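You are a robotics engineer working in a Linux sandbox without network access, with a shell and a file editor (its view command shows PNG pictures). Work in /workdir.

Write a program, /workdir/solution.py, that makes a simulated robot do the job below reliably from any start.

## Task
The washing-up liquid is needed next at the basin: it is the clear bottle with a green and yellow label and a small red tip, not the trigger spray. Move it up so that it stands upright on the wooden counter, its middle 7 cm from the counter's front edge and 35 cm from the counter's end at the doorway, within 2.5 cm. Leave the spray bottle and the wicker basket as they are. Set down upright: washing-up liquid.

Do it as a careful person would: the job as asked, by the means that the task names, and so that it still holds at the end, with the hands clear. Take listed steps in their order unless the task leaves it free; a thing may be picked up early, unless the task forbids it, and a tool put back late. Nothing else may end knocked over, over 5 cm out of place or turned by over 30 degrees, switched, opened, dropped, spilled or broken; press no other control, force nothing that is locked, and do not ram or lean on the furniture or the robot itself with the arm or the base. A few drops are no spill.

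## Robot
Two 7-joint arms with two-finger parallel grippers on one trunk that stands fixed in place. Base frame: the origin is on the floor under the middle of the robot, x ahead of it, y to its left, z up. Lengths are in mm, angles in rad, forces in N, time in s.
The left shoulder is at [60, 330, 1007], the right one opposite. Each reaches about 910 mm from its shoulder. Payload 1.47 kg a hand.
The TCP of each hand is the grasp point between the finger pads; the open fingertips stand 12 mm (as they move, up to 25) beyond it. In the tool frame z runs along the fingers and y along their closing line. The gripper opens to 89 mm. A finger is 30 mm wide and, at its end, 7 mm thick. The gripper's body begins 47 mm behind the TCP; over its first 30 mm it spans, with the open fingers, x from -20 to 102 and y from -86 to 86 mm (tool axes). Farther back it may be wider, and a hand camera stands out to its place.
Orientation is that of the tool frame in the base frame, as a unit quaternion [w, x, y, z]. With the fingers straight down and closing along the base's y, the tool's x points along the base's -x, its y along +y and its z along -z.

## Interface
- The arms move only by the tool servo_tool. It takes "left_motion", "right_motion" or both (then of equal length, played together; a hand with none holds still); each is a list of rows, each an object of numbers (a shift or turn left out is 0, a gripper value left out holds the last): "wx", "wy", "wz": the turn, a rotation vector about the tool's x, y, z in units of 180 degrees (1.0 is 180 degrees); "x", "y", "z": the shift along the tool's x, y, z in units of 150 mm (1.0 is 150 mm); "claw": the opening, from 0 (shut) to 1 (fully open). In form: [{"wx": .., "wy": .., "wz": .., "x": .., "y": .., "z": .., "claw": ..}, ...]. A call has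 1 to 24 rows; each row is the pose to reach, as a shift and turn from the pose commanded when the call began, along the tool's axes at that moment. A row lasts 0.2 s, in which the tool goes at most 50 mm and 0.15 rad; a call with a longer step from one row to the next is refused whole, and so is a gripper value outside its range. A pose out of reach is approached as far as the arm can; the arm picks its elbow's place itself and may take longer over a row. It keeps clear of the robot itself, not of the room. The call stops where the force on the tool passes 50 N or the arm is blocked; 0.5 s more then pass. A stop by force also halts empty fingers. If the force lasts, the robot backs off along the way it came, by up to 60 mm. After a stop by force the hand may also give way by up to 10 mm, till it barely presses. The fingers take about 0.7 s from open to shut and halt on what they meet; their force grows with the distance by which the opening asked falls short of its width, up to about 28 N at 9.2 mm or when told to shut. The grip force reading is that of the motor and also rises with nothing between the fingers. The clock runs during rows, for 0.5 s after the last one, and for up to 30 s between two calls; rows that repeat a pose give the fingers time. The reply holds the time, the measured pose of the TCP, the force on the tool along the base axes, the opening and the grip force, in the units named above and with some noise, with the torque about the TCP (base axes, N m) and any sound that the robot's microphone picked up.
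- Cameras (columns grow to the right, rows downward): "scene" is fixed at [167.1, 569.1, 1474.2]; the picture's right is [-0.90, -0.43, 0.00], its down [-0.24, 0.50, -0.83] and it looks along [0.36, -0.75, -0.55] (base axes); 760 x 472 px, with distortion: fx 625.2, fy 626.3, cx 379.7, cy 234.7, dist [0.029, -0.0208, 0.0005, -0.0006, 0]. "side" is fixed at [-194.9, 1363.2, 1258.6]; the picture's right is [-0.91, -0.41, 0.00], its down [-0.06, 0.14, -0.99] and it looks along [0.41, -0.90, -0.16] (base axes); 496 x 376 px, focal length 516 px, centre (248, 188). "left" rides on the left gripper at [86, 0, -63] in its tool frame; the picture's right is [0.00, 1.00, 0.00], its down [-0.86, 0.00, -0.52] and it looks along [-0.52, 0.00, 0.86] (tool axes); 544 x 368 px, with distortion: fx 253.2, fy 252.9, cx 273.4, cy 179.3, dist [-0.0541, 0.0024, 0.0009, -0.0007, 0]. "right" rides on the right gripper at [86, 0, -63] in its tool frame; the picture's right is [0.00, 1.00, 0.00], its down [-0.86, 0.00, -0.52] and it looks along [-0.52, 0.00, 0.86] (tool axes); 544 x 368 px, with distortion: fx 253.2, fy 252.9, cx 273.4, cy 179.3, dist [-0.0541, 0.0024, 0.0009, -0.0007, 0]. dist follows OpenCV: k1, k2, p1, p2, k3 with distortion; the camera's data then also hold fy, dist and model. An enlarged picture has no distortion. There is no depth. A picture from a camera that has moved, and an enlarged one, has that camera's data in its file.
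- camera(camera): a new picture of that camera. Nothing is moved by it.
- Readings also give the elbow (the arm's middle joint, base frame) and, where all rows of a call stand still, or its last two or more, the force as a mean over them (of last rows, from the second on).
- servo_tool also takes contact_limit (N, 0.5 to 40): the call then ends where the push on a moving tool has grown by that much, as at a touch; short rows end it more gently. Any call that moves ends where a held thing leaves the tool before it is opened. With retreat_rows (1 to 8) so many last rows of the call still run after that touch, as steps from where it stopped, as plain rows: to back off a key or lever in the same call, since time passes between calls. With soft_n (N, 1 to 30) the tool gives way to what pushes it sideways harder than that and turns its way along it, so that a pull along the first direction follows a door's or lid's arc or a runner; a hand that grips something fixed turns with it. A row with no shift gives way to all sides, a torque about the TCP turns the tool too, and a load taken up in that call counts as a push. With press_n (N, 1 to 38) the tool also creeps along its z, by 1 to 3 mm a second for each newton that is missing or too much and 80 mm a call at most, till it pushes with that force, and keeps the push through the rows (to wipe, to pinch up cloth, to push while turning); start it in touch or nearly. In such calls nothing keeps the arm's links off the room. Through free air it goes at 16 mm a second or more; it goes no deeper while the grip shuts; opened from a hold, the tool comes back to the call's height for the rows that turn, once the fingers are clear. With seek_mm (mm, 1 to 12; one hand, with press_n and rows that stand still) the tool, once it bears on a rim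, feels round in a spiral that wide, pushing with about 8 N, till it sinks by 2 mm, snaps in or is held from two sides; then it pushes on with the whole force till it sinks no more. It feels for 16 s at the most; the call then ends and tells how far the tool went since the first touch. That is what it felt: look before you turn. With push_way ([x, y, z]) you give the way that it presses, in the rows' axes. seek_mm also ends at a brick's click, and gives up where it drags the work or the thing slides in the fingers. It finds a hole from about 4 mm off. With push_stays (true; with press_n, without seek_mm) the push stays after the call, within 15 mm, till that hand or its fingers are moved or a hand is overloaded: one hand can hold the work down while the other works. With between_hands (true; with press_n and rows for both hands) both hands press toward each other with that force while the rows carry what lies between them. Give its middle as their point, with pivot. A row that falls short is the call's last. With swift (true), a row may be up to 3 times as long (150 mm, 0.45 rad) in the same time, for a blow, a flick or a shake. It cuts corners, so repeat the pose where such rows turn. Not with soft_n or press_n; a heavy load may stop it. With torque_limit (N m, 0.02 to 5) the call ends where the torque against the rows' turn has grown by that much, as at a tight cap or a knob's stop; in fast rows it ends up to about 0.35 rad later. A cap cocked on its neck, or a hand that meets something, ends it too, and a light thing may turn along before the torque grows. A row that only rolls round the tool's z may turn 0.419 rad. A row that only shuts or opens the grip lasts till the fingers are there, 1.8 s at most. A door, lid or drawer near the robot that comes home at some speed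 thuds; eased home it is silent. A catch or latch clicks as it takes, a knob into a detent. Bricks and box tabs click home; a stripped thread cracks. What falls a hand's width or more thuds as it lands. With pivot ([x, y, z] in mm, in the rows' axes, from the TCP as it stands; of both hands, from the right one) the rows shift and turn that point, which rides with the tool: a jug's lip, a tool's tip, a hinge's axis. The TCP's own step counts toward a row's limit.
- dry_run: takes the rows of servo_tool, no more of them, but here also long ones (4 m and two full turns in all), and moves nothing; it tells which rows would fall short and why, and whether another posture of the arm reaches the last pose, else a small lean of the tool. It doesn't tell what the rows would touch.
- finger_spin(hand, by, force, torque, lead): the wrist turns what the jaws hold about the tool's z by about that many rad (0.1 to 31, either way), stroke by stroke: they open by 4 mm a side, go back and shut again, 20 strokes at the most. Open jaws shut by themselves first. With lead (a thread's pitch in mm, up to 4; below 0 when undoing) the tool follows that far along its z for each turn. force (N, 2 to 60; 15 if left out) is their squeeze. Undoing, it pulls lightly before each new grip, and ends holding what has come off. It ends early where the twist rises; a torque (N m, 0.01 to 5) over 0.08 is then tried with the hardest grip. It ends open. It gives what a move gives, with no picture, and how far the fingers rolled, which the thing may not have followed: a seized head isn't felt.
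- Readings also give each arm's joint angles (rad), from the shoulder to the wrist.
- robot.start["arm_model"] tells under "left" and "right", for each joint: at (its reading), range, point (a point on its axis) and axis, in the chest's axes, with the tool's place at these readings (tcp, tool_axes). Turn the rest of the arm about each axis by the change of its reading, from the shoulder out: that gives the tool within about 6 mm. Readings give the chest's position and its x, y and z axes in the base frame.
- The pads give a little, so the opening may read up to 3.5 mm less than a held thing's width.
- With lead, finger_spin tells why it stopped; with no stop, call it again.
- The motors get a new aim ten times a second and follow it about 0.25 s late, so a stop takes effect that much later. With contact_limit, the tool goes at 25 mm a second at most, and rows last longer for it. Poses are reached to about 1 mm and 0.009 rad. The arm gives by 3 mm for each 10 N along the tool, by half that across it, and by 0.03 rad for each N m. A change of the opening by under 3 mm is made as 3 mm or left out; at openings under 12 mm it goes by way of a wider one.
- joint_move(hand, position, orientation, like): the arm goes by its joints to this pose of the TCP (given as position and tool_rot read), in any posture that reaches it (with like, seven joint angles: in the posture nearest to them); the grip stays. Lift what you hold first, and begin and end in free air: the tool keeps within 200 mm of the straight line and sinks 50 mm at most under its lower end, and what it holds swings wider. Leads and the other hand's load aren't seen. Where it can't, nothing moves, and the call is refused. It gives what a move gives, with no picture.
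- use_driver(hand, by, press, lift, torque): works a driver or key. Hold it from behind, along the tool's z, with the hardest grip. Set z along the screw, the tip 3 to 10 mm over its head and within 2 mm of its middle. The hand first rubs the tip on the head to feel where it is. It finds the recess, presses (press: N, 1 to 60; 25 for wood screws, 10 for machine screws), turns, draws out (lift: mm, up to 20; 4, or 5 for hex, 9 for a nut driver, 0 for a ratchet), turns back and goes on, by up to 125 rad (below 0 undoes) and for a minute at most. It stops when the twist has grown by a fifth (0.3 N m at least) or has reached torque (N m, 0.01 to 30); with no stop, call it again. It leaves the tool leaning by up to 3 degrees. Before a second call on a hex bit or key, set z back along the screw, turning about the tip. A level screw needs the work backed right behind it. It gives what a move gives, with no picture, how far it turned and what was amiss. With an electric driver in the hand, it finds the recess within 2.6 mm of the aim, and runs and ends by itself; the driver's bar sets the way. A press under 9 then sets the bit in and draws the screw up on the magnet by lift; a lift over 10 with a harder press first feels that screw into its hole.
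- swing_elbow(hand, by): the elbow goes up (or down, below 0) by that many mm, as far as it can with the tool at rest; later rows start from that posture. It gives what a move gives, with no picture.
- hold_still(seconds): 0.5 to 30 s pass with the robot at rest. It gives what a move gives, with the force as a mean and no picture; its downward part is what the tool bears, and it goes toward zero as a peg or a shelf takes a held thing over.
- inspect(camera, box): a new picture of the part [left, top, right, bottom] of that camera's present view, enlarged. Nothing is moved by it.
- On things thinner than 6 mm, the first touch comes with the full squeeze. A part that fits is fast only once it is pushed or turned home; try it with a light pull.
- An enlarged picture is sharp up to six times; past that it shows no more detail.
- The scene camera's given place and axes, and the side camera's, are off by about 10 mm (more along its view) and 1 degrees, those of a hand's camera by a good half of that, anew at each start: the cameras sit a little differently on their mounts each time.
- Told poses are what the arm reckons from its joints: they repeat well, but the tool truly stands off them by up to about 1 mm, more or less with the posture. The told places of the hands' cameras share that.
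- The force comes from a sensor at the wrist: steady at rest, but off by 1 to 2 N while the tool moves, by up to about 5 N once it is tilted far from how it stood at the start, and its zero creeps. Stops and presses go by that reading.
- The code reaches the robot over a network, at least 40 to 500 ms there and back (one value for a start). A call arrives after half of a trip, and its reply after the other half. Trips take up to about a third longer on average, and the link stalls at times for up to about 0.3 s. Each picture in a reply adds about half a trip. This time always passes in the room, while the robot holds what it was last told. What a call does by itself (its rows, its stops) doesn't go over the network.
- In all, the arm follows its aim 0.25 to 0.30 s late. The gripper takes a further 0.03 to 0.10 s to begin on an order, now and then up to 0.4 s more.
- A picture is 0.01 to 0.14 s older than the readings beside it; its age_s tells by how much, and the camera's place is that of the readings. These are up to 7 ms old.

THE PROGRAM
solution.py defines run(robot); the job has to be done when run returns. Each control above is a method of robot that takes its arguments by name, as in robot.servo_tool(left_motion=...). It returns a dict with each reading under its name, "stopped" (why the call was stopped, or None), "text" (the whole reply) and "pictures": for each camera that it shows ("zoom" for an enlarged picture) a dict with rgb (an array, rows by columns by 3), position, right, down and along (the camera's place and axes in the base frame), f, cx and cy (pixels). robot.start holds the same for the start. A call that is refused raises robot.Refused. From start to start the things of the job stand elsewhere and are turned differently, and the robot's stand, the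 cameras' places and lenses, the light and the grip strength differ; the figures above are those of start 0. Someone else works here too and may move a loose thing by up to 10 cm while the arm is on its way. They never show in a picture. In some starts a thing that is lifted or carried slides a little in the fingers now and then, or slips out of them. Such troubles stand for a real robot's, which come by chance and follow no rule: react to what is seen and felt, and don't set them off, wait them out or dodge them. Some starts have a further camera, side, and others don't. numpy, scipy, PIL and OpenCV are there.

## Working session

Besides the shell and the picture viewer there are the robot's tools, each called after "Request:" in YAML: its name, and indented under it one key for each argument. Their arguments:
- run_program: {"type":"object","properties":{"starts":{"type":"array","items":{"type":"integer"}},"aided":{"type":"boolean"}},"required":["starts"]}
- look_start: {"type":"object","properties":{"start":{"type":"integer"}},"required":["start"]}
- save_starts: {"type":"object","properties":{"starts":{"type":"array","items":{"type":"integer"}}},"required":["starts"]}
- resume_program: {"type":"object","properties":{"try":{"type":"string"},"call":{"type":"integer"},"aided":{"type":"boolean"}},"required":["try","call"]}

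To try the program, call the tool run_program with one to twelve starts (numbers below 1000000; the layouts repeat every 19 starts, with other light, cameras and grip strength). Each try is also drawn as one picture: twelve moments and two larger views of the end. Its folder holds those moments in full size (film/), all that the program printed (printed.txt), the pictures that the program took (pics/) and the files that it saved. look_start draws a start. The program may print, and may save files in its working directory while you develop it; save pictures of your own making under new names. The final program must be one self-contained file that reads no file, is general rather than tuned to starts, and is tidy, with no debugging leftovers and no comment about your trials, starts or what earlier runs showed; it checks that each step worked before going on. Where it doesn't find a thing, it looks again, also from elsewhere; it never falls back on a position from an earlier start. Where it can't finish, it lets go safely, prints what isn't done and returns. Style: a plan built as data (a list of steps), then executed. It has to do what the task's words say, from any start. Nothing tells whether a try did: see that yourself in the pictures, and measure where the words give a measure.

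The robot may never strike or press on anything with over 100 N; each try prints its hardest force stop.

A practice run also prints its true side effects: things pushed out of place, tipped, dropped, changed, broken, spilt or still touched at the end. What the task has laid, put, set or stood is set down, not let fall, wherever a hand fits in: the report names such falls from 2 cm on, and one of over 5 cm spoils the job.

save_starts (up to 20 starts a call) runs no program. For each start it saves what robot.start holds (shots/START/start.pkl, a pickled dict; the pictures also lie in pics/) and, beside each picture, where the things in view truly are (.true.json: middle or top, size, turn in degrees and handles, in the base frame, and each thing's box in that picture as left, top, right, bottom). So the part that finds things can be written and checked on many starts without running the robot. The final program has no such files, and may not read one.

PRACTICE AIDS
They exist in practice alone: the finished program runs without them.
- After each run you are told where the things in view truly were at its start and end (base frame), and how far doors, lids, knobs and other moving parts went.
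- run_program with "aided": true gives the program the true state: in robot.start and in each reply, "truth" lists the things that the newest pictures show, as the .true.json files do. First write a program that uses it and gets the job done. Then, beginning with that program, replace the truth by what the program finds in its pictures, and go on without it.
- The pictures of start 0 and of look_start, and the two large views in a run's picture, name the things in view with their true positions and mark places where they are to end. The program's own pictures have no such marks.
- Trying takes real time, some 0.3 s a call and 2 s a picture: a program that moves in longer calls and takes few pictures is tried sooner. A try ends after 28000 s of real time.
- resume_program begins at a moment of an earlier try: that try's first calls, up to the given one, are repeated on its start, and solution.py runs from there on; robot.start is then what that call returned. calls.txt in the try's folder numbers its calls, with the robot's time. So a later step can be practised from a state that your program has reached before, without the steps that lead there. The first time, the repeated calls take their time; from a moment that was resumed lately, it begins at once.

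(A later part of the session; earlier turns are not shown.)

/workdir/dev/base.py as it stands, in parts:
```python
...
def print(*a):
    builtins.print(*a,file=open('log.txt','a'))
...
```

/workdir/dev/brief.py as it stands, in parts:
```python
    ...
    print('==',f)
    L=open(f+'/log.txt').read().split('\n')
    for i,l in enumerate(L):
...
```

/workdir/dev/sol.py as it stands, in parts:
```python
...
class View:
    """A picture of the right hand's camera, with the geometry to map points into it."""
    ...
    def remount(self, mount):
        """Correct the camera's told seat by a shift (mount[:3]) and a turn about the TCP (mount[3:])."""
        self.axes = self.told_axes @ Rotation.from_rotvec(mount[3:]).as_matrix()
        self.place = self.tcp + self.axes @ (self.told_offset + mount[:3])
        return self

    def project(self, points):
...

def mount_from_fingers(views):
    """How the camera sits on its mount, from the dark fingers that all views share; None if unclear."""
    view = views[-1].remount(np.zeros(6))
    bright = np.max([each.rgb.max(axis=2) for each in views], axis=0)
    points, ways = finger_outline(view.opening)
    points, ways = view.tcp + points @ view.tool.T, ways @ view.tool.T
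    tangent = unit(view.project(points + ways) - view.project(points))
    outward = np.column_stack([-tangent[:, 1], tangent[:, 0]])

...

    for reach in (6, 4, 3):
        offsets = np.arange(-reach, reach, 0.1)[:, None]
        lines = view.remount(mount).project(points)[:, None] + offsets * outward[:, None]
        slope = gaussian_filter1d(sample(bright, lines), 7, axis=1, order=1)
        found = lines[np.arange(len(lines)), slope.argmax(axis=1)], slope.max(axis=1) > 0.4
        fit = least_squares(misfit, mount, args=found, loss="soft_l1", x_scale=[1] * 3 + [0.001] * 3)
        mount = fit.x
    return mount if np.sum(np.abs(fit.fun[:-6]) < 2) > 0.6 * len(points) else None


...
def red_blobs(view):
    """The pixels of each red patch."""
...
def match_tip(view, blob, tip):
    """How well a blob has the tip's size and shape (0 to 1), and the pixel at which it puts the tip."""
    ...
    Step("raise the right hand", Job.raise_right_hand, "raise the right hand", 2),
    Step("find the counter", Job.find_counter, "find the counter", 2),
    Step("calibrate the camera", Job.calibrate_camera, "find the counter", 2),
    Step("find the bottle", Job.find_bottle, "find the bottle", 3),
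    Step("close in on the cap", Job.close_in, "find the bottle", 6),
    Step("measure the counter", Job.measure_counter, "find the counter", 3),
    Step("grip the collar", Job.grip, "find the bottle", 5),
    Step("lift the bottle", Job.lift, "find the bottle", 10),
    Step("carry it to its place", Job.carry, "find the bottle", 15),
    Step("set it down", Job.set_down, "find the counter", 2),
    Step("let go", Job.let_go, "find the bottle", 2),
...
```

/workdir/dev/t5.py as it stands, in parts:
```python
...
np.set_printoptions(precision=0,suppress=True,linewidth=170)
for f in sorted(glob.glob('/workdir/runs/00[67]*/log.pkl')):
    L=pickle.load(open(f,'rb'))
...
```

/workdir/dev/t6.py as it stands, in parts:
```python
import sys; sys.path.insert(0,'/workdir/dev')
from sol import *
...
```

View /workdir/pics/a.png

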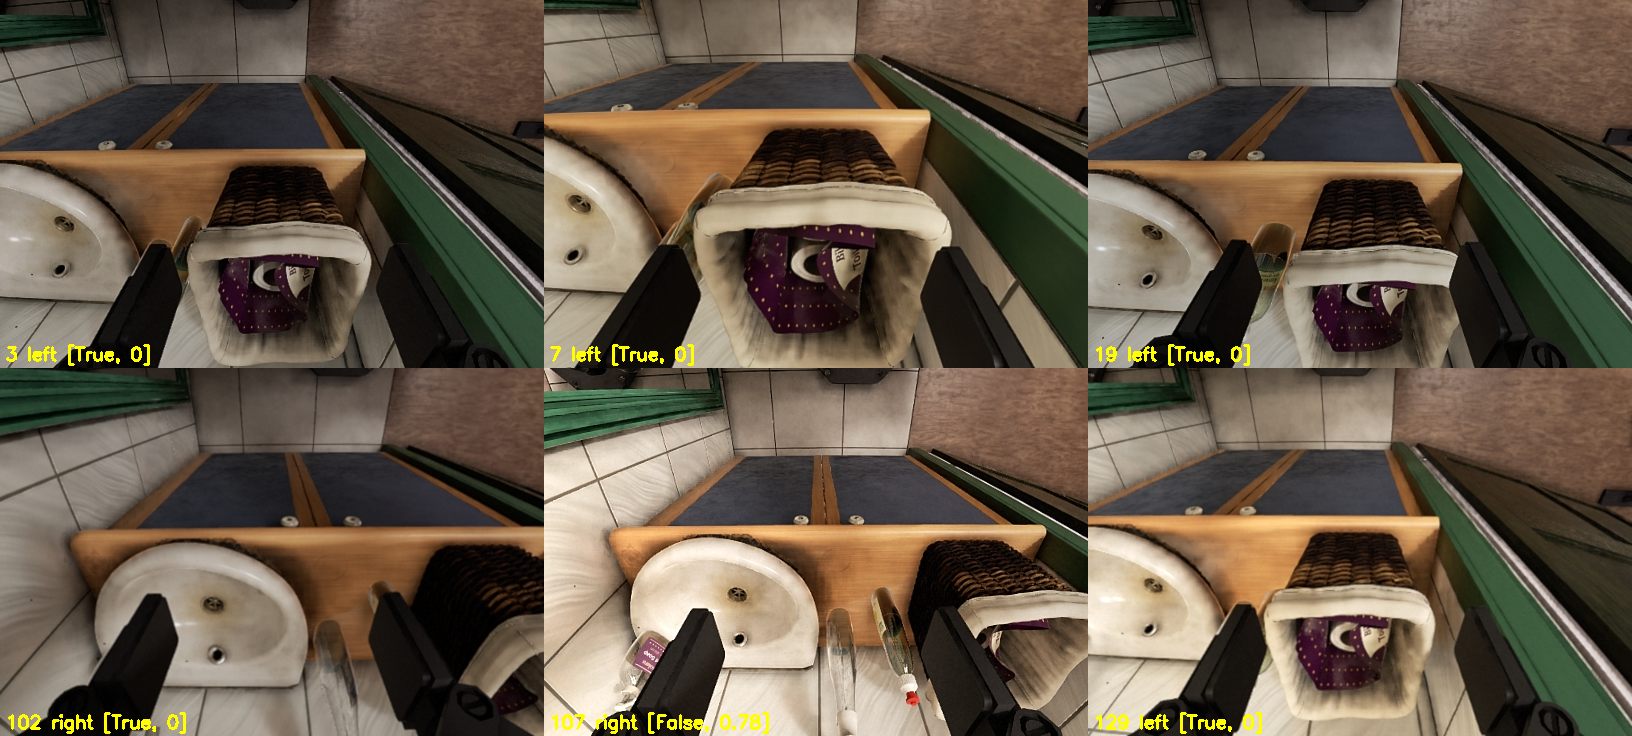

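Request:
run_program:
  starts: [107,102,111,118,124,115,131,103,105,109,113,123]

```text
start 107: the program ran to its end; ended at 70 s after 60 calls; force stops 0; side effects: none; picture: runs/011_start107/film.png
truly, at the start (base frame, mm): washing-up liquid bottle middle [640.0, -22.0, 944.0], turned 10.0 degrees; vanity top top [630.0, 50.0, 848.0], turned 180.0 degrees; thin toilet roll middle [567.0, 124.0, 908.0], turned -130.0 degrees; lined wicker basket middle [607.0, 124.0, 948.0], turned 180.0 degrees; purple toilet roll pack middle [607.0, 121.0, 928.0]; washing-up liquid cap middle [640.0, -22.0, 1047.0], turned 10.0 degrees; thin toilet roll middle [647.0, 124.0, 908.0], turned 180.0 degrees; heater cord middle [204.0, -498.0, 1340.0]; red spray trigger middle [753.0, -110.0, 1068.0], turned to -0.0 degrees (shut 0.0, open 22.0); hot tap knob middle [726.0, -383.0, 1096.0], turned to 0.0 degrees (shut 0.0, open 90.0)
truly, at the end (base frame, mm): washing-up liquid bottle middle [549.0, -80.0, 944.0], turned 10.0 degrees; vanity top top [630.0, 50.0, 848.0], turned 180.0 degrees; washing-up liquid cap middle [549.0, -80.0, 1047.0], turned 10.0 degrees; lined wicker basket middle [607.0, 124.0, 948.0], turned 180.0 degrees; purple toilet roll pack middle [607.0, 121.0, 928.0]; thin toilet roll middle [567.0, 124.0, 908.0], turned -130.0 degrees; thin toilet roll middle [647.0, 124.0, 908.0], turned 180.0 degrees; dark teal towel middle [394.0, 692.0, 1288.0], its own corners [[511.0, 666.0, 894.0], [287.0, 721.0, 885.0], [262.0, 691.0, 1284.0], [493.0, 642.0, 1274.0]], 7% lying open; red spray trigger middle [753.0, -110.0, 1068.0], turned to -0.0 degrees (shut 0.0, open 22.0); glass cleaner spray middle [713.0, -110.0, 978.0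], turned 180.0 degrees
truly, parts that move: red spray trigger turns from 0 (shut) to 22 (open) degrees: -0 at the start, -0 to -0 on the way, -0 at the end; hot tap knob turns from 0 (shut) to 90 (open) degrees: 0 at the start, 0 to 0 on the way, 0 at the end; hand soap pump slides from 0 (shut) to 12 (open) mm: -0 at the start, -0 to -0 on the way, -0 at the end
The washing-up liquid stands at its place.

start 102: the program ran to its end; ended at 70 s after 54 calls; force stops 0; side effects: none; picture: runs/011_start102/film.png
truly, at the start (base frame, mm): washing-up liquid bottle middle [601.0, -75.0, 944.0], turned 22.0 degrees; vanity top top [630.0, 0.0, 848.0], turned 180.0 degrees; thin toilet roll middle [567.0, 74.0, 908.0], turned -130.0 degrees; lined wicker basket middle [607.0, 74.0, 948.0], turned 180.0 degrees; purple toilet roll pack middle [607.0, 71.0, 928.0]; washing-up liquid cap middle [601.0, -75.0, 1047.0], turned 22.0 degrees; thin toilet roll middle [647.0, 74.0, 908.0], turned 180.0 degrees; red spray trigger middle [753.0, -160.0, 1068.0], turned to -0.0 degrees (shut 0.0, open 22.0); heater cord middle [204.0, -548.0, 1340.0]; glass cleaner spray middle [713.0, -160.0, 978.0], turned 180.0 degrees; blue tap lever middle [749.0, -404.0, 1248.0], turned to 0.0 degrees (shut 0.0, open 90.0)
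truly, at the end (base frame, mm): washing-up liquid bottle middle [548.0, -130.0, 944.0], turned 22.0 degrees; vanity top top [630.0, 0.0, 848.0], turned 180.0 degrees; washing-up liquid cap middle [548.0, -130.0, 1047.0], turned 22.0 degrees; lined wicker basket middle [607.0, 74.0, 948.0], turned 180.0 degrees; purple toilet roll pack middle [607.0, 71.0, 928.0]; thin toilet roll middle [567.0, 74.0, 908.0], turned -130.0 degrees; thin toilet roll middle [647.0, 74.0, 908.0], turned 180.0 degrees; red spray trigger middle [753.0, -160.0, 1068.0], turned to -0.0 degrees (shut 0.0, open 22.0); glass cleaner spray middle [713.0, -160.0, 978.0], turned 180.0 degrees
truly, parts that move: red spray trigger turns from 0 (shut) to 22 (open) degrees: -0 at the start, -0 to -0 on the way, -0 at the end; blue tap lever turns from 0 (shut) to 90 (open) degrees: 0 at the start, 0 to 0 on the way, 0 at the end; hot tap knob turns from 0 (shut) to 90 (open) degrees: 0 at the start, 0 to 0 on the way, 0 at the end
The washing-up liquid stands at its place.

start 111: the program ran to its end; ended at 93 s after 85 calls; force stops 0; side effects: none; picture: runs/011_start111/film.png
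truly, at the start (base frame, mm): washing-up liquid bottle middle [691.0, -91.0, 944.0], turned 11.0 degrees; vanity top top [630.0, 0.0, 848.0], turned -180.0 degrees; thin toilet roll middle [567.0, 74.0, 908.0], turned -130.0 degrees; lined wicker basket middle [607.0, 74.0, 948.0], turned -180.0 degrees; purple toilet roll pack middle [607.0, 72.0, 928.0]; thin toilet roll middle [647.0, 74.0, 908.0], turned 180.0 degrees; washing-up liquid cap middle [691.0, -91.0, 1047.0], turned 11.0 degrees; heater cord middle [204.0, -548.0, 1340.0]; hot tap knob middle [726.0, -433.0, 1096.0], turned to 0.0 degrees (shut 0.0, open 90.0); blue tap lever middle [749.0, -404.0, 1248.0], turned to 0.0 degrees (shut 0.0, open 90.0); hand soap pump middle [704.0, -528.0, 1039.0], slid to -0.0 (shut 0.0, open 12.0); glass cleaner spray middle [714.0, -160.0, 978.0], turned -180.0 degrees
truly, at the end (base frame, mm): washing-up liquid bottle middle [550.0, -128.0, 944.0], turned 11.0 degrees; washing-up liquid cap middle [550.0, -128.0, 1047.0], turned 11.0 degrees; lined wicker basket middle [607.0, 74.0, 948.0], turned -180.0 degrees; purple toilet roll pack middle [607.0, 72.0, 928.0]; thin toilet roll middle [567.0, 74.0, 908.0], turned -130.0 degrees; dark teal towel middle [394.0, 642.0, 1288.0], its own corners [[511.0, 616.0, 894.0], [287.0, 671.0, 885.0], [261.0, 641.0, 1284.0], [493.0, 593.0, 1274.0]], 7% lying open; thin toilet roll middle [647.0, 74.0, 908.0], turned 180.0 degrees; red spray trigger middle [753.0, -160.0, 1068.0], turned to -0.0 degrees (shut 0.0, open 22.0); glass cleaner spray middle [714.0, -160.0, 978.0], turned -180.0 degrees
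truly, parts that move: hot tap knob turns from 0 (shut) to 90 (open) degrees: 0 at the start, 0 to 0 on the way, 0 at the end; blue tap lever turns from 0 (shut) to 90 (open) degrees: 0 at the start, 0 to 0 on the way, 0 at the end; hand soap pump slides from 0 (shut) to 12 (open) mm: -0 at the start, -0 to -0 on the way, -0 at the end; red spray trigger turns from 0 (shut) to 22 (open) degrees: -0 at the start, -0 to -0 on the way, -0 at the end
Could not carry it to its place: the bottle's weight has left the hand
The washing-up liquid stands at its place.

start 118: the program ran to its end; ended at 75 s after 57 calls; force stops 0; side effects: none; picture: runs/011_start118/film.png
truly, at the start (base frame, mm): washing-up liquid bottle middle [641.0, -31.0, 944.0], turned 15.0 degrees; vanity top top [630.0, 50.0, 848.0], turned 180.0 degrees; washing-up liquid cap middle [641.0, -31.0, 1047.0], turned 15.0 degrees; lined wicker basket middle [607.0, 124.0, 948.0], turned 180.0 degrees; thin toilet roll middle [567.0, 124.0, 908.0], turned -130.0 degrees; purple toilet roll pack middle [607.0, 121.0, 928.0]; hot tap knob middle [726.0, -383.0, 1096.0], turned to 0.0 degrees (shut 0.0, open 90.0); red spray trigger middle [753.0, -110.0, 1068.0], turned to -0.0 degrees (shut 0.0, open 22.0); glass cleaner spray middle [713.0, -110.0, 978.0], turned 180.0 degrees; thin toilet roll middle [647.0, 124.0, 908.0], turned 180.0 degrees; blue tap lever middle [749.0, -354.0, 1248.0], turned to 0.0 degrees (shut 0.0, open 90.0); hand soap bottle middle [708.0, -485.0, 963.0], turned -149.0 degrees; heater cord middle [204.0, -498.0, 1340.0]
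truly, at the end (base frame, mm): washing-up liquid bottle middle [545.0, -79.0, 944.0], turned 15.0 degrees; vanity top top [630.0, 50.0, 848.0], turned 180.0 degrees; washing-up liquid cap middle [545.0, -79.0, 1047.0], turned 15.0 degrees; lined wicker basket middle [607.0, 124.0, 948.0], turned 180.0 degrees; purple toilet roll pack middle [607.0, 121.0, 928.0]; thin toilet roll middle [567.0, 124.0, 908.0], turned -130.0 degrees; thin toilet roll middle [647.0, 124.0, 908.0], turned 180.0 degrees; dark teal towel middle [394.0, 692.0, 1288.0], its own corners [[511.0, 666.0, 894.0], [287.0, 721.0, 885.0], [262.0, 691.0, 1284.0], [493.0, 642.0, 1274.0]], 7% lying open; red spray trigger middle [753.0, -110.0, 1068.0], turned to -0.0 degrees (shut 0.0, open 22.0); glass cleaner spray middle [713.0, -110.0, 978.0], turned 180.0 degrees
truly, parts that move: hot tap knob turns from 0 (shut) to 90 (open) degrees: 0 at the start, 0 to 0 on the way, 0 at the end; red spray trigger turns from 0 (shut) to 22 (open) degrees: -0 at the start, -0 to -0 on the way, -0 at the end; blue tap lever turns from 0 (shut) to 90 (open) degrees: 0 at the start, 0 to 0 on the way, 0 at the end
The washing-up liquid stands at its place.

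start 124: the program ran to its end; ended at 68 s after 62 calls; force stops 0; side effects: none; picture: runs/011_start124/film.png
truly, at the start (base frame, mm): washing-up liquid bottle middle [672.0, -77.0, 944.0], turned 37.0 degrees; lined wicker basket middle [607.0, 74.0, 948.0], turned -180.0 degrees; thin toilet roll middle [567.0, 74.0, 908.0], turned -130.0 degrees; washing-up liquid cap middle [672.0, -77.0, 1047.0], turned 37.0 degrees; purple toilet roll pack middle [607.0, 72.0, 928.0]; red spray trigger middle [753.0, -160.0, 1068.0], turned to -0.0 degrees (shut 0.0, open 22.0); glass cleaner spray middle [714.0, -160.0, 978.0], turned -180.0 degrees; thin toilet roll middle [647.0, 74.0, 908.0], turned 180.0 degrees; hot tap knob middle [726.0, -433.0, 1096.0], turned to 0.0 degrees (shut 0.0, open 90.0); heater cord middle [204.0, -548.0, 1340.0]
truly, at the end (base frame, mm): washing-up liquid bottle middle [549.0, -127.0, 944.0], turned 37.0 degrees; vanity top top [630.0, 0.0, 848.0], turned -180.0 degrees; washing-up liquid cap middle [549.0, -127.0, 1047.0], turned 37.0 degrees; lined wicker basket middle [607.0, 74.0, 948.0], turned -180.0 degrees; purple toilet roll pack middle [607.0, 72.0, 928.0]; thin toilet roll middle [567.0, 74.0, 908.0], turned -130.0 degrees; thin toilet roll middle [647.0, 74.0, 908.0], turned 180.0 degrees; red spray trigger middle [753.0, -160.0, 1068.0], turned to -0.0 degrees (shut 0.0, open 22.0); glass cleaner spray middle [714.0, -160.0, 978.0], turned -180.0 degrees
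truly, parts that move: red spray trigger turns from 0 (shut) to 22 (open) degrees: -0 at the start, -0 to -0 on the way, -0 at the end; hot tap knob turns from 0 (shut) to 90 (open) degrees: 0 at the start, 0 to 0 on the way, 0 at the end
The washing-up liquid stands at its place.

start 115: the program ran to its end; ended at 66 s after 60 calls; force stops 0; side effects: none; picture: runs/011_start115/film.png
truly, at the start (base frame, mm): washing-up liquid bottle middle [648.0, -26.0, 944.0], turned -116.0 degrees; vanity top top [630.0, 50.0, 848.0], turned 180.0 degrees; thin toilet roll middle [567.0, 124.0, 908.0], turned -130.0 degrees; lined wicker basket middle [607.0, 124.0, 948.0], turned 180.0 degrees; purple toilet roll pack middle [607.0, 121.0, 928.0]; washing-up liquid cap middle [648.0, -26.0, 1047.0], turned -116.0 degrees; thin toilet roll middle [647.0, 124.0, 908.0], turned 180.0 degrees; red spray trigger middle [753.0, -110.0, 1068.0], turned to -0.0 degrees (shut 0.0, open 22.0); heater cord middle [204.0, -498.0, 1340.0]; hot tap knob middle [726.0, -383.0, 1096.0], turned to 0.0 degrees (shut 0.0, open 90.0); blue tap lever middle [749.0, -354.0, 1248.0], turned to 0.0 degrees (shut 0.0, open 90.0)
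truly, at the end (base frame, mm): washing-up liquid bottle middle [548.0, -80.0, 944.0], turned -115.0 degrees; vanity top top [630.0, 50.0, 848.0], turned 180.0 degrees; washing-up liquid cap middle [548.0, -80.0, 1047.0], turned -115.0 degrees; lined wicker basket middle [607.0, 124.0, 948.0], turned 180.0 degrees; purple toilet roll pack middle [607.0, 121.0, 928.0]; thin toilet roll middle [567.0, 124.0, 908.0], turned -130.0 degrees; thin toilet roll middle [647.0, 124.0, 908.0], turned 180.0 degrees; dark teal towel middle [394.0, 692.0, 1288.0], its own corners [[511.0, 666.0, 894.0], [287.0, 721.0, 885.0], [262.0, 691.0, 1284.0], [493.0, 642.0, 1274.0]], 7% lying open; red spray trigger middle [753.0, -110.0, 1068.0], turned to -0.0 degrees (shut 0.0, open 22.0); glass cleaner spray middle [713.0, -110.0, 978.0], turned 180.0 degrees
truly, parts that move: red spray trigger turns from 0 (shut) to 22 (open) degrees: -0 at the start, -0 to -0 on the way, -0 at the end; hot tap knob turns from 0 (shut) to 90 (open) degrees: 0 at the start, 0 to 0 on the way, 0 at the end; blue tap lever turns from 0 (shut) to 90 (open) degrees: 0 at the start, 0 to 0 on the way, 0 at the end
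The washing-up liquid stands at its place.

start 131: the program ran to its end; ended at 75 s after 57 calls; force stops 0; side effects: none; picture: runs/011_start131/film.png
truly, at the start (base frame, mm): washing-up liquid bottle middle [643.0, -80.0, 944.0], turned 30.0 degrees; vanity top top [630.0, 0.0, 848.0], turned -180.0 degrees; thin toilet roll middle [567.0, 74.0, 908.0], turned -130.0 degrees; lined wicker basket middle [607.0, 74.0, 948.0], turned -180.0 degrees; purple toilet roll pack middle [607.0, 72.0, 928.0]; washing-up liquid cap middle [643.0, -80.0, 1047.0], turned 30.0 degrees; thin toilet roll middle [647.0, 74.0, 908.0], turned 180.0 degrees; heater cord middle [204.0, -548.0, 1340.0]; red spray trigger middle [753.0, -160.0, 1068.0], turned to -0.0 degrees (shut 0.0, open 22.0); glass cleaner spray middle [714.0, -160.0, 978.0], turned -180.0 degrees
truly, at the end (base frame, mm): washing-up liquid bottle middle [550.0, -128.0, 944.0], turned 30.0 degrees; vanity top top [630.0, 0.0, 848.0], turned -180.0 degrees; washing-up liquid cap middle [550.0, -128.0, 1047.0], turned 30.0 degrees; lined wicker basket middle [607.0, 74.0, 948.0], turned -180.0 degrees; purple toilet roll pack middle [607.0, 72.0, 928.0]; thin toilet roll middle [567.0, 74.0, 908.0], turned -130.0 degrees; dark teal towel middle [394.0, 642.0, 1288.0], its own corners [[511.0, 616.0, 894.0], [287.0, 671.0, 885.0], [261.0, 641.0, 1284.0], [493.0, 593.0, 1274.0]], 7% lying open; thin toilet roll middle [647.0, 74.0, 908.0], turned 180.0 degrees; red spray trigger middle [753.0, -160.0, 1068.0], turned to -0.0 degrees (shut 0.0, open 22.0); glass cleaner spray middle [714.0, -160.0, 978.0], turned -180.0 degrees
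truly, parts that move: red spray trigger turns from 0 (shut) to 22 (open) degrees: -0 at the start, -0 to -0 on the way, -0 at the end; blue tap lever turns from 0 (shut) to 90 (open) degrees: 0 at the start, 0 to 0 on the way, 0 at the end; hot tap knob turns from 0 (shut) to 90 (open) degrees: 0 at the start, 0 to 0 on the way, 0 at the end
The washing-up liquid stands at its place.

start 103: the program ran to its end; ended at 92 s after 66 calls; force stops 0; side effects: none; picture: runs/011_start103/film.png
truly, at the start (base frame, mm): washing-up liquid bottle middle [710.0, -82.0, 944.0], turned 16.0 degrees; vanity top top [630.0, 0.0, 848.0], turned -180.0 degrees; lined wicker basket middle [607.0, 74.0, 948.0], turned -180.0 degrees; purple toilet roll pack middle [607.0, 72.0, 928.0]; thin toilet roll middle [647.0, 74.0, 908.0], turned 180.0 degrees; washing-up liquid cap middle [710.0, -82.0, 1047.0], turned 16.0 degrees; red spray trigger middle [753.0, -160.0, 1068.0], turned to -0.0 degrees (shut 0.0, open 22.0); glass cleaner spray middle [714.0, -160.0, 978.0], turned -180.0 degrees
truly, at the end (base frame, mm): washing-up liquid bottle middle [546.0, -128.0, 944.0], turned 16.0 degrees; vanity top top [630.0, 0.0, 848.0], turned -180.0 degrees; washing-up liquid cap middle [546.0, -128.0, 1047.0], turned 16.0 degrees; lined wicker basket middle [607.0, 74.0, 948.0], turned -180.0 degrees; purple toilet roll pack middle [607.0, 72.0, 928.0]; thin toilet roll middle [567.0, 74.0, 908.0], turned -130.0 degrees; dark teal towel middle [394.0, 642.0, 1288.0], its own corners [[511.0, 616.0, 894.0], [287.0, 671.0, 885.0], [261.0, 641.0, 1284.0], [493.0, 593.0, 1274.0]], 7% lying open; thin toilet roll middle [647.0, 74.0, 908.0], turned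 180.0 degrees; red spray trigger middle [753.0, -160.0, 1068.0], turned to -0.0 degrees (shut 0.0, open 22.0); glass cleaner spray middle [714.0, -160.0, 978.0], turned -180.0 degrees
truly, parts that move: red spray trigger turns from 0 (shut) to 22 (open) degrees: -0 at the start, -0 to -0 on the way, -0 at the end; hot tap knob turns from 0 (shut) to 90 (open) degrees: 0 at the start, 0 to 0 on the way, 0 at the end
The washing-up liquid stands at its place.

start 105: the program ran to its end; ended at 66 s after 60 calls; force stops 0; side effects: none; picture: runs/011_start105/film.png
truly, at the start (base frame, mm): washing-up liquid bottle middle [672.0, -77.0, 944.0], turned 37.0 degrees; vanity top top [630.0, 0.0, 848.0], turned -180.0 degrees; thin toilet roll middle [567.0, 74.0, 908.0], turned -130.0 degrees; lined wicker basket middle [607.0, 74.0, 948.0], turned -180.0 degrees; purple toilet roll pack middle [607.0, 72.0, 928.0]; washing-up liquid cap middle [672.0, -77.0, 1047.0], turned 37.0 degrees; thin toilet roll middle [647.0, 74.0, 908.0], turned 180.0 degrees; red spray trigger middle [753.0, -160.0, 1068.0], turned to -0.0 degrees (shut 0.0, open 22.0); hot tap knob middle [726.0, -433.0, 1096.0], turned to 0.0 degrees (shut 0.0, open 90.0); glass cleaner spray middle [714.0, -160.0, 978.0], turned -180.0 degrees
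truly, at the end (base frame, mm): washing-up liquid bottle middle [547.0, -129.0, 944.0], turned 37.0 degrees; vanity top top [630.0, 0.0, 848.0], turned -180.0 degrees; washing-up liquid cap middle [547.0, -129.0, 1047.0], turned 37.0 degrees; lined wicker basket middle [607.0, 74.0, 948.0], turned -180.0 degrees; purple toilet roll pack middle [607.0, 72.0, 928.0]; thin toilet roll middle [567.0, 74.0, 908.0], turned -130.0 degrees; dark teal towel middle [394.0, 642.0, 1288.0], its own corners [[511.0, 616.0, 894.0], [287.0, 671.0, 885.0], [261.0, 641.0, 1284.0], [493.0, 593.0, 1274.0]], 7% lying open; thin toilet roll middle [647.0, 74.0, 908.0], turned 180.0 degrees; red spray trigger middle [753.0, -160.0, 1068.0], turned to -0.0 degrees (shut 0.0, open 22.0); glass cleaner spray middle [714.0, -160.0, 978.0], turned -180.0 degrees
truly, parts that move: red spray trigger turns from 0 (shut) to 22 (open) degrees: -0 at the start, -0 to -0 on the way, -0 at the end; hot tap knob turns from 0 (shut) to 90 (open) degrees: 0 at the start, 0 to 0 on the way, 0 at the end
The washing-up liquid stands at its place.

start 109: the program ran to its end; ended at 78 s after 66 calls; force stops 0; side effects: none; picture: runs/011_start109/film.png
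truly, at the start (base frame, mm): washing-up liquid bottle middle [706.0, -128.0, 944.0], turned 171.0 degrees; thin toilet roll middle [567.0, 24.0, 908.0], turned -130.0 degrees; lined wicker basket middle [607.0, 24.0, 948.0], turned 180.0 degrees; purple toilet roll pack middle [607.0, 21.0, 928.0]; thin toilet roll middle [647.0, 24.0, 908.0], turned 180.0 degrees; washing-up liquid cap middle [706.0, -128.0, 1047.0], turned 171.0 degrees; red spray trigger middle [753.0, -210.0, 1068.0], turned to -0.0 degrees (shut 0.0, open 22.0); glass cleaner spray middle [713.0, -210.0, 978.0], turned 180.0 degrees; hot tap knob middle [726.0, -483.0, 1096.0], turned to 0.0 degrees (shut 0.0, open 90.0); heater cord middle [204.0, -598.0, 1340.0]; blue tap lever middle [749.0, -454.0, 1248.0], turned to 0.0 degrees (shut 0.0, open 90.0)
truly, at the end (base frame, mm): washing-up liquid bottle middle [548.0, -178.0, 944.0], turned 172.0 degrees; vanity top top [630.0, -50.0, 848.0], turned 180.0 degrees; washing-up liquid cap middle [548.0, -178.0, 1047.0], turned 172.0 degrees; lined wicker basket middle [607.0, 24.0, 948.0], turned 180.0 degrees; purple toilet roll pack middle [607.0, 21.0, 928.0]; thin toilet roll middle [567.0, 24.0, 908.0], turned -130.0 degrees; thin toilet roll middle [647.0, 24.0, 908.0], turned 180.0 degrees; red spray trigger middle [753.0, -210.0, 1068.0], turned to -0.0 degrees (shut 0.0, open 22.0); glass cleaner spray middle [713.0, -210.0, 978.0], turned 180.0 degrees
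truly, parts that move: red spray trigger turns from 0 (shut) to 22 (open) degrees: -0 at the start, -0 to -0 on the way, -0 at the end; hot tap knob turns from 0 (shut) to 90 (open) degrees: 0 at the start, 0 to 0 on the way, 0 at the end; blue tap lever turns from 0 (shut) to 90 (open) degrees: 0 at the start, 0 to 0 on the way, 0 at the end; hand soap pump slides from 0 (shut) to 12 (open) mm: -0 at the start, -0 to -0 on the way, -0 at the end
The washing-up liquid stands at its place.

start 113: the program ran to its end; ended at 59 s after 54 calls; force stops 0; side effects: none; picture: runs/011_start113/film.png
truly, at the start (base frame, mm): washing-up liquid bottle middle [610.0, -127.0, 944.0], turned -36.0 degrees; vanity top top [630.0, -50.0, 848.0], turned 180.0 degrees; thin toilet roll middle [567.0, 24.0, 908.0], turned -130.0 degrees; lined wicker basket middle [607.0, 24.0, 948.0], turned 180.0 degrees; purple toilet roll pack middle [607.0, 21.0, 928.0]; washing-up liquid cap middle [610.0, -127.0, 1047.0], turned -36.0 degrees; thin toilet roll middle [647.0, 24.0, 908.0], turned 180.0 degrees; heater cord middle [204.0, -598.0, 1340.0]; hot tap knob middle [726.0, -483.0, 1096.0], turned to 0.0 degrees (shut 0.0, open 90.0); red spray trigger middle [753.0, -210.0, 1068.0], turned to -0.0 degrees (shut 0.0, open 22.0); glass cleaner spray middle [713.0, -210.0, 978.0], turned 180.0 degrees
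truly, at the end (base frame, mm): washing-up liquid bottle middle [549.0, -179.0, 944.0], turned -35.0 degrees; vanity top top [630.0, -50.0, 848.0], turned 180.0 degrees; washing-up liquid cap middle [549.0, -179.0, 1047.0], turned -35.0 degrees; lined wicker basket middle [607.0, 24.0, 948.0], turned 180.0 degrees; purple toilet roll pack middle [607.0, 21.0, 928.0]; thin toilet roll middle [567.0, 24.0, 908.0], turned -130.0 degrees; thin toilet roll middle [647.0, 24.0, 908.0], turned 180.0 degrees; red spray trigger middle [753.0, -210.0, 1068.0], turned to -0.0 degrees (shut 0.0, open 22.0); glass cleaner spray middle [713.0, -210.0, 978.0], turned 180.0 degrees
truly, parts that move: hot tap knob turns from 0 (shut) to 90 (open) degrees: 0 at the start, 0 to 0 on the way, 0 at the end; red spray trigger turns from 0 (shut) to 22 (open) degrees: -0 at the start, -0 to -0 on the way, -0 at the end; hand soap pump slides from 0 (shut) to 12 (open) mm: -0 at the start, -0 to -0 on the way, -0 at the end
The washing-up liquid stands at its place.

start 123: the program ran to its end; ended at 81 s after 66 calls; force stops 0; side effects: none; picture: runs/011_start123/film.png
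truly, at the start (base frame, mm): washing-up liquid bottle middle [694.0, -117.0, 944.0], turned 164.0 degrees; vanity top top [630.0, -50.0, 848.0], turned 180.0 degrees; thin toilet roll middle [567.0, 24.0, 908.0], turned -130.0 degrees; lined wicker basket middle [607.0, 24.0, 948.0], turned 180.0 degrees; purple toilet roll pack middle [607.0, 21.0, 928.0]; thin toilet roll middle [647.0, 24.0, 908.0], turned 180.0 degrees; washing-up liquid cap middle [694.0, -117.0, 1047.0], turned 164.0 degrees; red spray trigger middle [753.0, -210.0, 1068.0], turned to -0.0 degrees (shut 0.0, open 22.0); heater cord middle [204.0, -598.0, 1340.0]
truly, at the end (base frame, mm): washing-up liquid bottle middle [548.0, -178.0, 944.0], turned 164.0 degrees; washing-up liquid cap middle [548.0, -178.0, 1047.0], turned 164.0 degrees; lined wicker basket middle [607.0, 24.0, 948.0], turned 180.0 degrees; purple toilet roll pack middle [607.0, 21.0, 928.0]; thin toilet roll middle [567.0, 24.0, 908.0], turned -130.0 degrees; thin toilet roll middle [647.0, 24.0, 908.0], turned 180.0 degrees; red spray trigger middle [753.0, -210.0, 1068.0], turned to -0.0 degrees (shut 0.0, open 22.0); glass cleaner spray middle [713.0, -210.0, 978.0], turned 180.0 degrees
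truly, parts that move: red spray trigger turns from 0 (shut) to 22 (open) degrees: -0 at the start, -0 to -0 on the way, -0 at the end; hot tap knob turns from 0 (shut) to 90 (open) degrees: 0 at the start, 0 to 0 on the way, 0 at the end
The washing-up liquid stands at its place.
```

```bash
cd /workdir; grep -l -E 'leant|ound|!!' runs/011*/log.txt; grep -h -E 'leant|ound|!!' runs/011*/log.txt | cut -c1-200; cat > dev/t7.py <<'E'
import sys,re; sys.path.insert(0,'/workdir/dev')
import sol
from sol import *
import pickle,glob,json
np.set_printoptions(precision=1,suppress=True,linewidth=170)
src=open('/workdir/dev/sol.py').read()
ns={}; exec(src.replace("return mount if np.sum(np.abs(fit.fun[:-6]) < 2) > 0.6 * len(points) else None","return mount, np.sum(np.abs(fit.fun[:-6]) < 2)/len(points)"),ns)
for d in sorted(glob.glob(sys.argv[1])):
    L=pickle.load(open(d+'/log.pkl','rb')); txt=open(d+'/log.txt').read()
    V=[(e[0],View(e[2],e[3])) for e in L]
    m,good=ns['mount_from_fingers']([v for k,v in V[:3]])
    for k,v in V: v.remount(m)
    fb=[v for k,v in V if k=='find the bottle'][:2]
    tip=np.array(re.search(r'close in on the cap\n(?:    .*\n)+  = \[(.*?)\]',txt).group(1).split(),float)
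    iou=[max(match_tip(v,b,tip)[0] for b in red_blobs(v) if np.linalg.norm(b.mean(0)-v.project(tip))<25) for v in fb+[v for k,v in V if k in('close in on the cap','grip the collar')][:6]]
    held=[v for k,v in V if k in('lift the bottle','carry it to its place')]
    a=lambda v:max(map(len,red_blobs(v)))
    a0=a([v for k,v in V if k=='grip the collar'][1]); sl=np.array([92*(np.sqrt(a0/a(v))-1) for v in held])
    F=[(l,float(re.search(r'F \[.*?, .*?, (.*?)\]',l).group(1))) for l in txt.split('set it down')[0].split('\n') if 'hold_' in l]
    w=np.array([F[0][1]-f for l,f in F[1:]])
    el=min(float(x) for x in re.findall(r'el \[.*?, (.*?),',txt.split('find the counter')[1]))
    print(d[-8:],m[:3],round(good,2),'tipz',tip[2],'iou',np.round(iou,2).tolist(),'slide',sl.min().round(1),sl.max().round(1),'wt',w.min().round(1),w.max().round(1),'el',el)
E
python3 dev/t7.py 'runs/011*'; grep -B6 -A8 '!!' runs/011_start111/log.txt | cut -c1-140
```

```text
runs/011_start111/log.txt
!! Setback("the bottle's weight has left the hand")
start102 [-0.2  4.6 -3. ] 0.88 tipz 1063.3 iou [0.88, 0.87, 0.9, 0.93, 0.95, 0.96, 0.97, 0.9] slide -0.8 1.8 wt 2.2 2.5 el -302.9
start103 [  8.2   0.8 -10.6] 0.91 tipz 1060.9 iou [0.75, 0.78, 0.89, 0.93, 0.94, 0.91, 0.97, 0.92] slide -1.1 -0.3 wt 2.3 2.5 el -325.2
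start105 [ -4.4  -0.2 -14. ] 0.79 tipz 1061.0 iou [0.75, 0.81, 0.92, 0.94, 0.94, 0.96, 0.95, 0.9] slide -0.2 0.0 wt 2.3 2.5 el -326.2
start107 [-3.3 -0.6  2.9] 0.81 tipz 1064.6 iou [0.8, 0.85, 0.93, 0.95, 0.95, 0.93, 0.93, 0.94] slide -0.4 0.1 wt 2.0 2.3 el -395.0
start109 [-0.8 -0.1 -7.4] 0.81 tipz 1061.8 iou [0.76, 0.8, 0.89, 0.9, 0.89, 0.93, 0.96, 0.82] slide -6.4 1.3 wt 1.7 2.3 el -336.0
start111 [-2.2 -3.2 -5. ] 0.82 tipz 1063.7 iou [0.72, 0.76, 0.87, 0.94, 0.95, 0.95, 0.95, 0.95] slide 0.3 0.7 wt -2.9 2.4 el -322.1
start113 [-2.5  7.1 -7.2] 0.9 tipz 1061.7 iou [0.83, 0.89, 0.9, 0.94, 0.95, 0.95, 0.97, 0.94] slide -0.3 0.1 wt 2.0 2.1 el -334.0
start115 [2.  0.9 5.4] 0.87 tipz 1062.8 iou [0.82, 0.87, 0.93, 0.95, 0.95, 0.96, 0.97, 0.95] slide 0.1 0.9 wt 1.8 2.3 el -343.0
start118 [ 2.5  3.3 -0.1] 0.87 tipz 1061.4 iou [0.69, 0.83, 0.88, 0.94, 0.95, 0.96, 0.97, 0.94] slide -0.3 0.0 wt 1.9 2.5 el -318.9
start123 [-3.9  2.2  6.4] 0.85 tipz 1064.7 iou [0.76, 0.81, 0.87, 0.94, 0.91, 0.95, 0.95, 0.94] slide -1.1 1.0 wt 1.8 2.2 el -335.9
start124 [ 2.   2.7 14.8] 0.93 tipz 1062.3 iou [0.73, 0.8, 0.87, 0.95, 0.96, 0.97, 0.98, 0.94] slide 0.2 0.9 wt 2.3 2.7 el -323.9
start131 [2.3 4.3 5.8] 0.91 tipz 1064.1 iou [0.76, 0.83, 0.89, 0.94, 0.95, 0.94, 0.95, 0.95] slide -0.1 0.4 wt 2.0 2.2 el -441.1
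    servo 29.8 [688.3, -88.0, 1069.9] F [-1.9, -3.1, -3.5] w 24.9 el [249.1, -314.1, 1236.9]   
    hold_ 30.9 [688.4, -88.2, 1069.6] F [-1.8, -3.0, -3.6] w 24.9 el [249.1, -314.1, 1236.9]   
  = [ 691.5  -90.7 1063.7] [ 549.6 -128.1 1063.7] [-2.2 -3.2 -5. ] [-0.06  0.8   0.04]
carry it to its place
    servo 32.5 [667.2, -88.1, 1071.6] F [-1.2, -2.7, 0.5] w 22.4 el [234.0, -322.1, 1247.7]   
    hold_ 33.5 [666.2, -88.8, 1072.0] F [-1.5, -2.9, 1.6] w 22.0 el [234.0, -322.0, 1249.3]   
!! Setback("the bottle's weight has left the hand")
  = [ 691.5  -90.7 1063.7] [ 549.6 -128.1 1063.7] [-2.2 -3.2 -5. ] [-0.06  0.8   0.04]
    hold_ 34.6 [666.2, -88.8, 1072.0] F [-1.6, -2.7, 1.6] w 22.0 el [234.0, -322.0, 1249.3]   
    servo 37.7 [666.0, -88.9, 1072.1] F [-1.7, -2.9, -1.4] w 48.8 el [234.0, -322.0, 1249.3]   
    servo 39.5 [589.2, -44.8, 1151.3] F [-1.6, -3.1, -1.0] w 48.8 el [190.0, -302.2, 1273.9]   
find the bottle
    servo 41.3 [430.0, 22.0, 1190.4] F [-2.2, -3.6, -1.2] w 48.8 el [71.1, -280.0, 1300.0]   
    servo 42.8 [469.6, -107.2, 1181.5] F [-2.7, -3.3, -1.1] w 48.8 el [-52.2, -301.0, 1281.0]   
  = [ 677.3  -91.2 1063.5] [ 549.6 -128.1 1063.7] [-2.2 -3.2 -5. ] [-0.06  0.8   0.04]
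```

```bash
cd /workdir; for s in 107 131 115; do echo $s; grep -v '  = ' runs/011_start$s/log.txt | awk '{ if ($0 ~ /el \[/) { match($0,/el \[[^]]*\]/); e=substr($0,RSTART,RLENGTH); match($0,/\[[^]]*\]/); printf "   %s %s %s\n",$1,substr($0,RSTART,RLENGTH),e } else print }' | head -19; done; python3 - <<'E'
import pickle
for s in (107,131,115):
    L=pickle.load(open(f'/workdir/runs/011_start{s}/log.pkl','rb')); r=pickle.load(open(f'/workdir/shots/{s}/start.pkl','rb'))
    print(s,r['right_joint angles'],[e[3]['right_joint angles'] for e in L[:2]])
E
```

```text
107
park the left arm
   servo [360.7, -152.7, 1184.5] el [57.0, -411.0, 1292.9]
   joint [360.6, -152.3, 1184.5] el [57.0, -411.0, 1292.9]
raise the right hand
   joint [349.7, 10.1, 1220.4] el [-47.0, -302.8, 1283.1]
find the counter
   servo [350.1, 9.9, 1219.5] el [-47.0, -302.8, 1283.1]
calibrate the camera
   servo [426.7, 69.3, 1189.8] el [-8.9, -188.0, 1259.8]
   servo [468.7, -60.9, 1179.7] el [-48.0, -265.1, 1276.9]
find the bottle
   servo [429.0, 68.2, 1189.7] el [-1.9, -190.9, 1263.1]
   servo [468.8, -60.3, 1180.9] el [-42.9, -272.9, 1280.0]
close in on the cap
   servo [534.6, 10.6, 1149.3] el [194.0, -280.0, 1267.9]
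   servo [583.5, 38.2, 1122.1] el [233.0, -245.0, 1233.9]
   servo [581.0, -5.9, 1104.5] el [215.9, -288.0, 1257.1]
   servo [594.9, 5.9, 1100.4] el [231.0, -274.9, 1244.9]
measure the counter
131
park the left arm
   servo [337.6, -196.9, 1178.5] el [33.9, -449.0, 1278.0]
   joint [337.6, -196.8, 1178.5] el [33.9, -449.0, 1278.0]
raise the right hand
   joint [349.9, 9.9, 1219.9] el [-47.0, -302.9, 1284.1]
find the counter
   servo [349.8, 9.8, 1219.9] el [-47.0, -302.9, 1284.1]
calibrate the camera
   servo [432.4, 28.9, 1190.1] el [-24.1, -211.0, 1266.9]
   servo [470.8, -99.4, 1180.8] el [-67.1, -269.3, 1269.1]
find the bottle
   servo [432.6, 28.4, 1189.3] el [-17.8, -215.1, 1269.8]
   servo [470.9, -101.1, 1179.5] el [-64.9, -273.0, 1271.1]
close in on the cap
   servo [535.5, -42.4, 1150.2] el [151.0, -309.9, 1289.7]
   servo [587.7, -18.3, 1124.6] el [214.0, -291.0, 1258.9]
   servo [584.0, -60.4, 1106.2] el [185.0, -319.9, 1277.0]
   servo [597.2, -52.6, 1099.9] el [202.9, -314.9, 1267.9]
measure the counter
115
park the left arm
   servo [361.4, -151.2, 1182.0] el [51.1, -404.1, 1294.9]
   joint [361.3, -151.1, 1182.0] el [51.1, -404.1, 1294.9]
raise the right hand
   joint [350.0, 9.6, 1219.8] el [-47.1, -303.0, 1283.1]
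find the counter
   servo [349.6, 10.1, 1220.2] el [-46.9, -302.1, 1283.8]
calibrate the camera
   servo [430.0, 71.8, 1190.4] el [-8.1, -182.1, 1256.0]
   servo [470.5, -58.9, 1180.8] el [-45.9, -261.9, 1276.9]
find the bottle
   servo [430.6, 71.3, 1188.8] el [-2.1, -185.9, 1260.0]
   servo [470.2, -59.5, 1180.4] el [-40.1, -268.1, 1281.0]
close in on the cap
   servo [540.8, 7.4, 1149.1] el [210.1, -284.0, 1259.9]
   servo [592.2, 35.1, 1121.7] el [244.0, -246.0, 1225.0]
   servo [589.4, -8.9, 1105.7] el [231.2, -293.1, 1247.0]
   servo [602.7, 0.9, 1099.3] el [243.1, -282.1, 1237.1]
measure the counter
107 [1.229, -0.421, -0.485, 1.759, -0.195, 1.756, -2.398] [[0.082, -0.494, 0.744, 1.836, -0.12, 1.253, 0.85], [-0.778, -0.522, 1.625, 1.606, -0.51, 1.269, 1.45]]
131 [1.175, -0.578, -0.445, 1.88, -0.243, 1.789, -2.405] [[0.08, -0.49, 0.745, 1.831, -0.122, 1.258, 0.846], [-0.593, -0.51, 1.415, 1.751, -0.532, 1.208, 1.456]]
115 [1.147, -0.403, -0.433, 1.766, -0.168, 1.742, -2.424] [[0.077, -0.49, 0.75, 1.829, -0.122, 1.26, 0.846], [-0.813, -0.541, 1.642, 1.583, -0.492, 1.271, 1.454]]
```

```bash
cd /workdir; for s in 107 131; do echo $s; grep -v '  = ' runs/011_start$s/log.txt | awk '{ if ($0 ~ /el \[/) { if ($1=="hold_") next; match($0,/el \[[^]]*\]/); e=substr($0,RSTART,RLENGTH); match($0,/\[[^]]*\]/); printf "   %s %s %s\n",$1,substr($0,RSTART,RLENGTH),e } else print }' | tail -n +20; done
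```

```text
107
grip the collar
   servo [636.5, -17.8, 1057.1] el [252.0, -285.8, 1230.0]
   servo [636.4, -17.7, 1057.0] el [252.0, -285.8, 1230.0]
lift the bottle
   servo [636.6, -18.9, 1071.5] el [247.9, -285.9, 1232.8]
carry it to its place
   servo [619.1, -19.1, 1070.7] el [237.9, -290.1, 1241.7]
   servo [601.4, -17.7, 1071.4] el [227.9, -291.9, 1249.9]
   servo [584.7, -17.6, 1071.3] el [216.1, -296.0, 1257.9]
   servo [574.0, -32.3, 1071.5] el [203.1, -307.0, 1266.9]
   servo [564.3, -47.0, 1070.3] el [184.0, -315.0, 1276.9]
   servo [554.4, -61.6, 1071.5] el [156.9, -317.8, 1288.1]
   servo [544.4, -75.3, 1070.9] el [127.9, -314.0, 1296.0]
set it down
   servo [543.6, -74.7, 1056.9] el [133.8, -316.0, 1294.9]
let go
   servo [543.5, -74.7, 1055.7] el [134.0, -316.1, 1295.1]
draw back
   servo [467.6, -30.4, 1135.7] el [118.0, -318.2, 1298.9]
check its place
   servo [428.1, 73.0, 1192.3] el [27.9, -206.0, 1275.9]
   servo [467.6, -54.9, 1183.9] el [172.0, -395.0, 1275.1]
withdraw the hand
   servo [428.8, 71.7, 1191.6] el [19.1, -202.9, 1273.0]
131
grip the collar
   servo [639.0, -76.7, 1056.2] el [225.9, -322.9, 1254.0]
   servo [638.9, -76.6, 1056.5] el [225.9, -322.9, 1254.0]
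lift the bottle
   servo [640.3, -76.8, 1069.9] el [225.0, -325.0, 1254.0]
carry it to its place
   servo [620.8, -76.6, 1070.4] el [211.1, -326.9, 1264.0]
   servo [603.3, -77.4, 1070.7] el [193.9, -326.9, 1272.9]
   servo [585.4, -76.9, 1070.2] el [177.0, -325.8, 1281.1]
   servo [571.6, -93.3, 1070.7] el [147.2, -327.0, 1292.0]
   servo [557.7, -108.5, 1071.3] el [129.0, -340.1, 1296.0]
   servo [545.1, -125.8, 1070.8] el [136.0, -373.0, 1291.9]
set it down
   servo [545.4, -125.4, 1057.1] el [136.0, -368.9, 1292.0]
let go
   servo [545.4, -125.4, 1057.1] el [136.0, -368.9, 1292.0]
draw back
   servo [468.7, -81.3, 1137.0] el [131.0, -376.0, 1292.0]
check its place
   servo [428.3, 22.0, 1191.9] el [82.1, -284.9, 1300.0]
   servo [469.5, -107.9, 1181.9] el [148.0, -441.1, 1269.2]
withdraw the hand
   servo [429.1, 20.9, 1192.0] el [82.0, -285.0, 1300.1]
```

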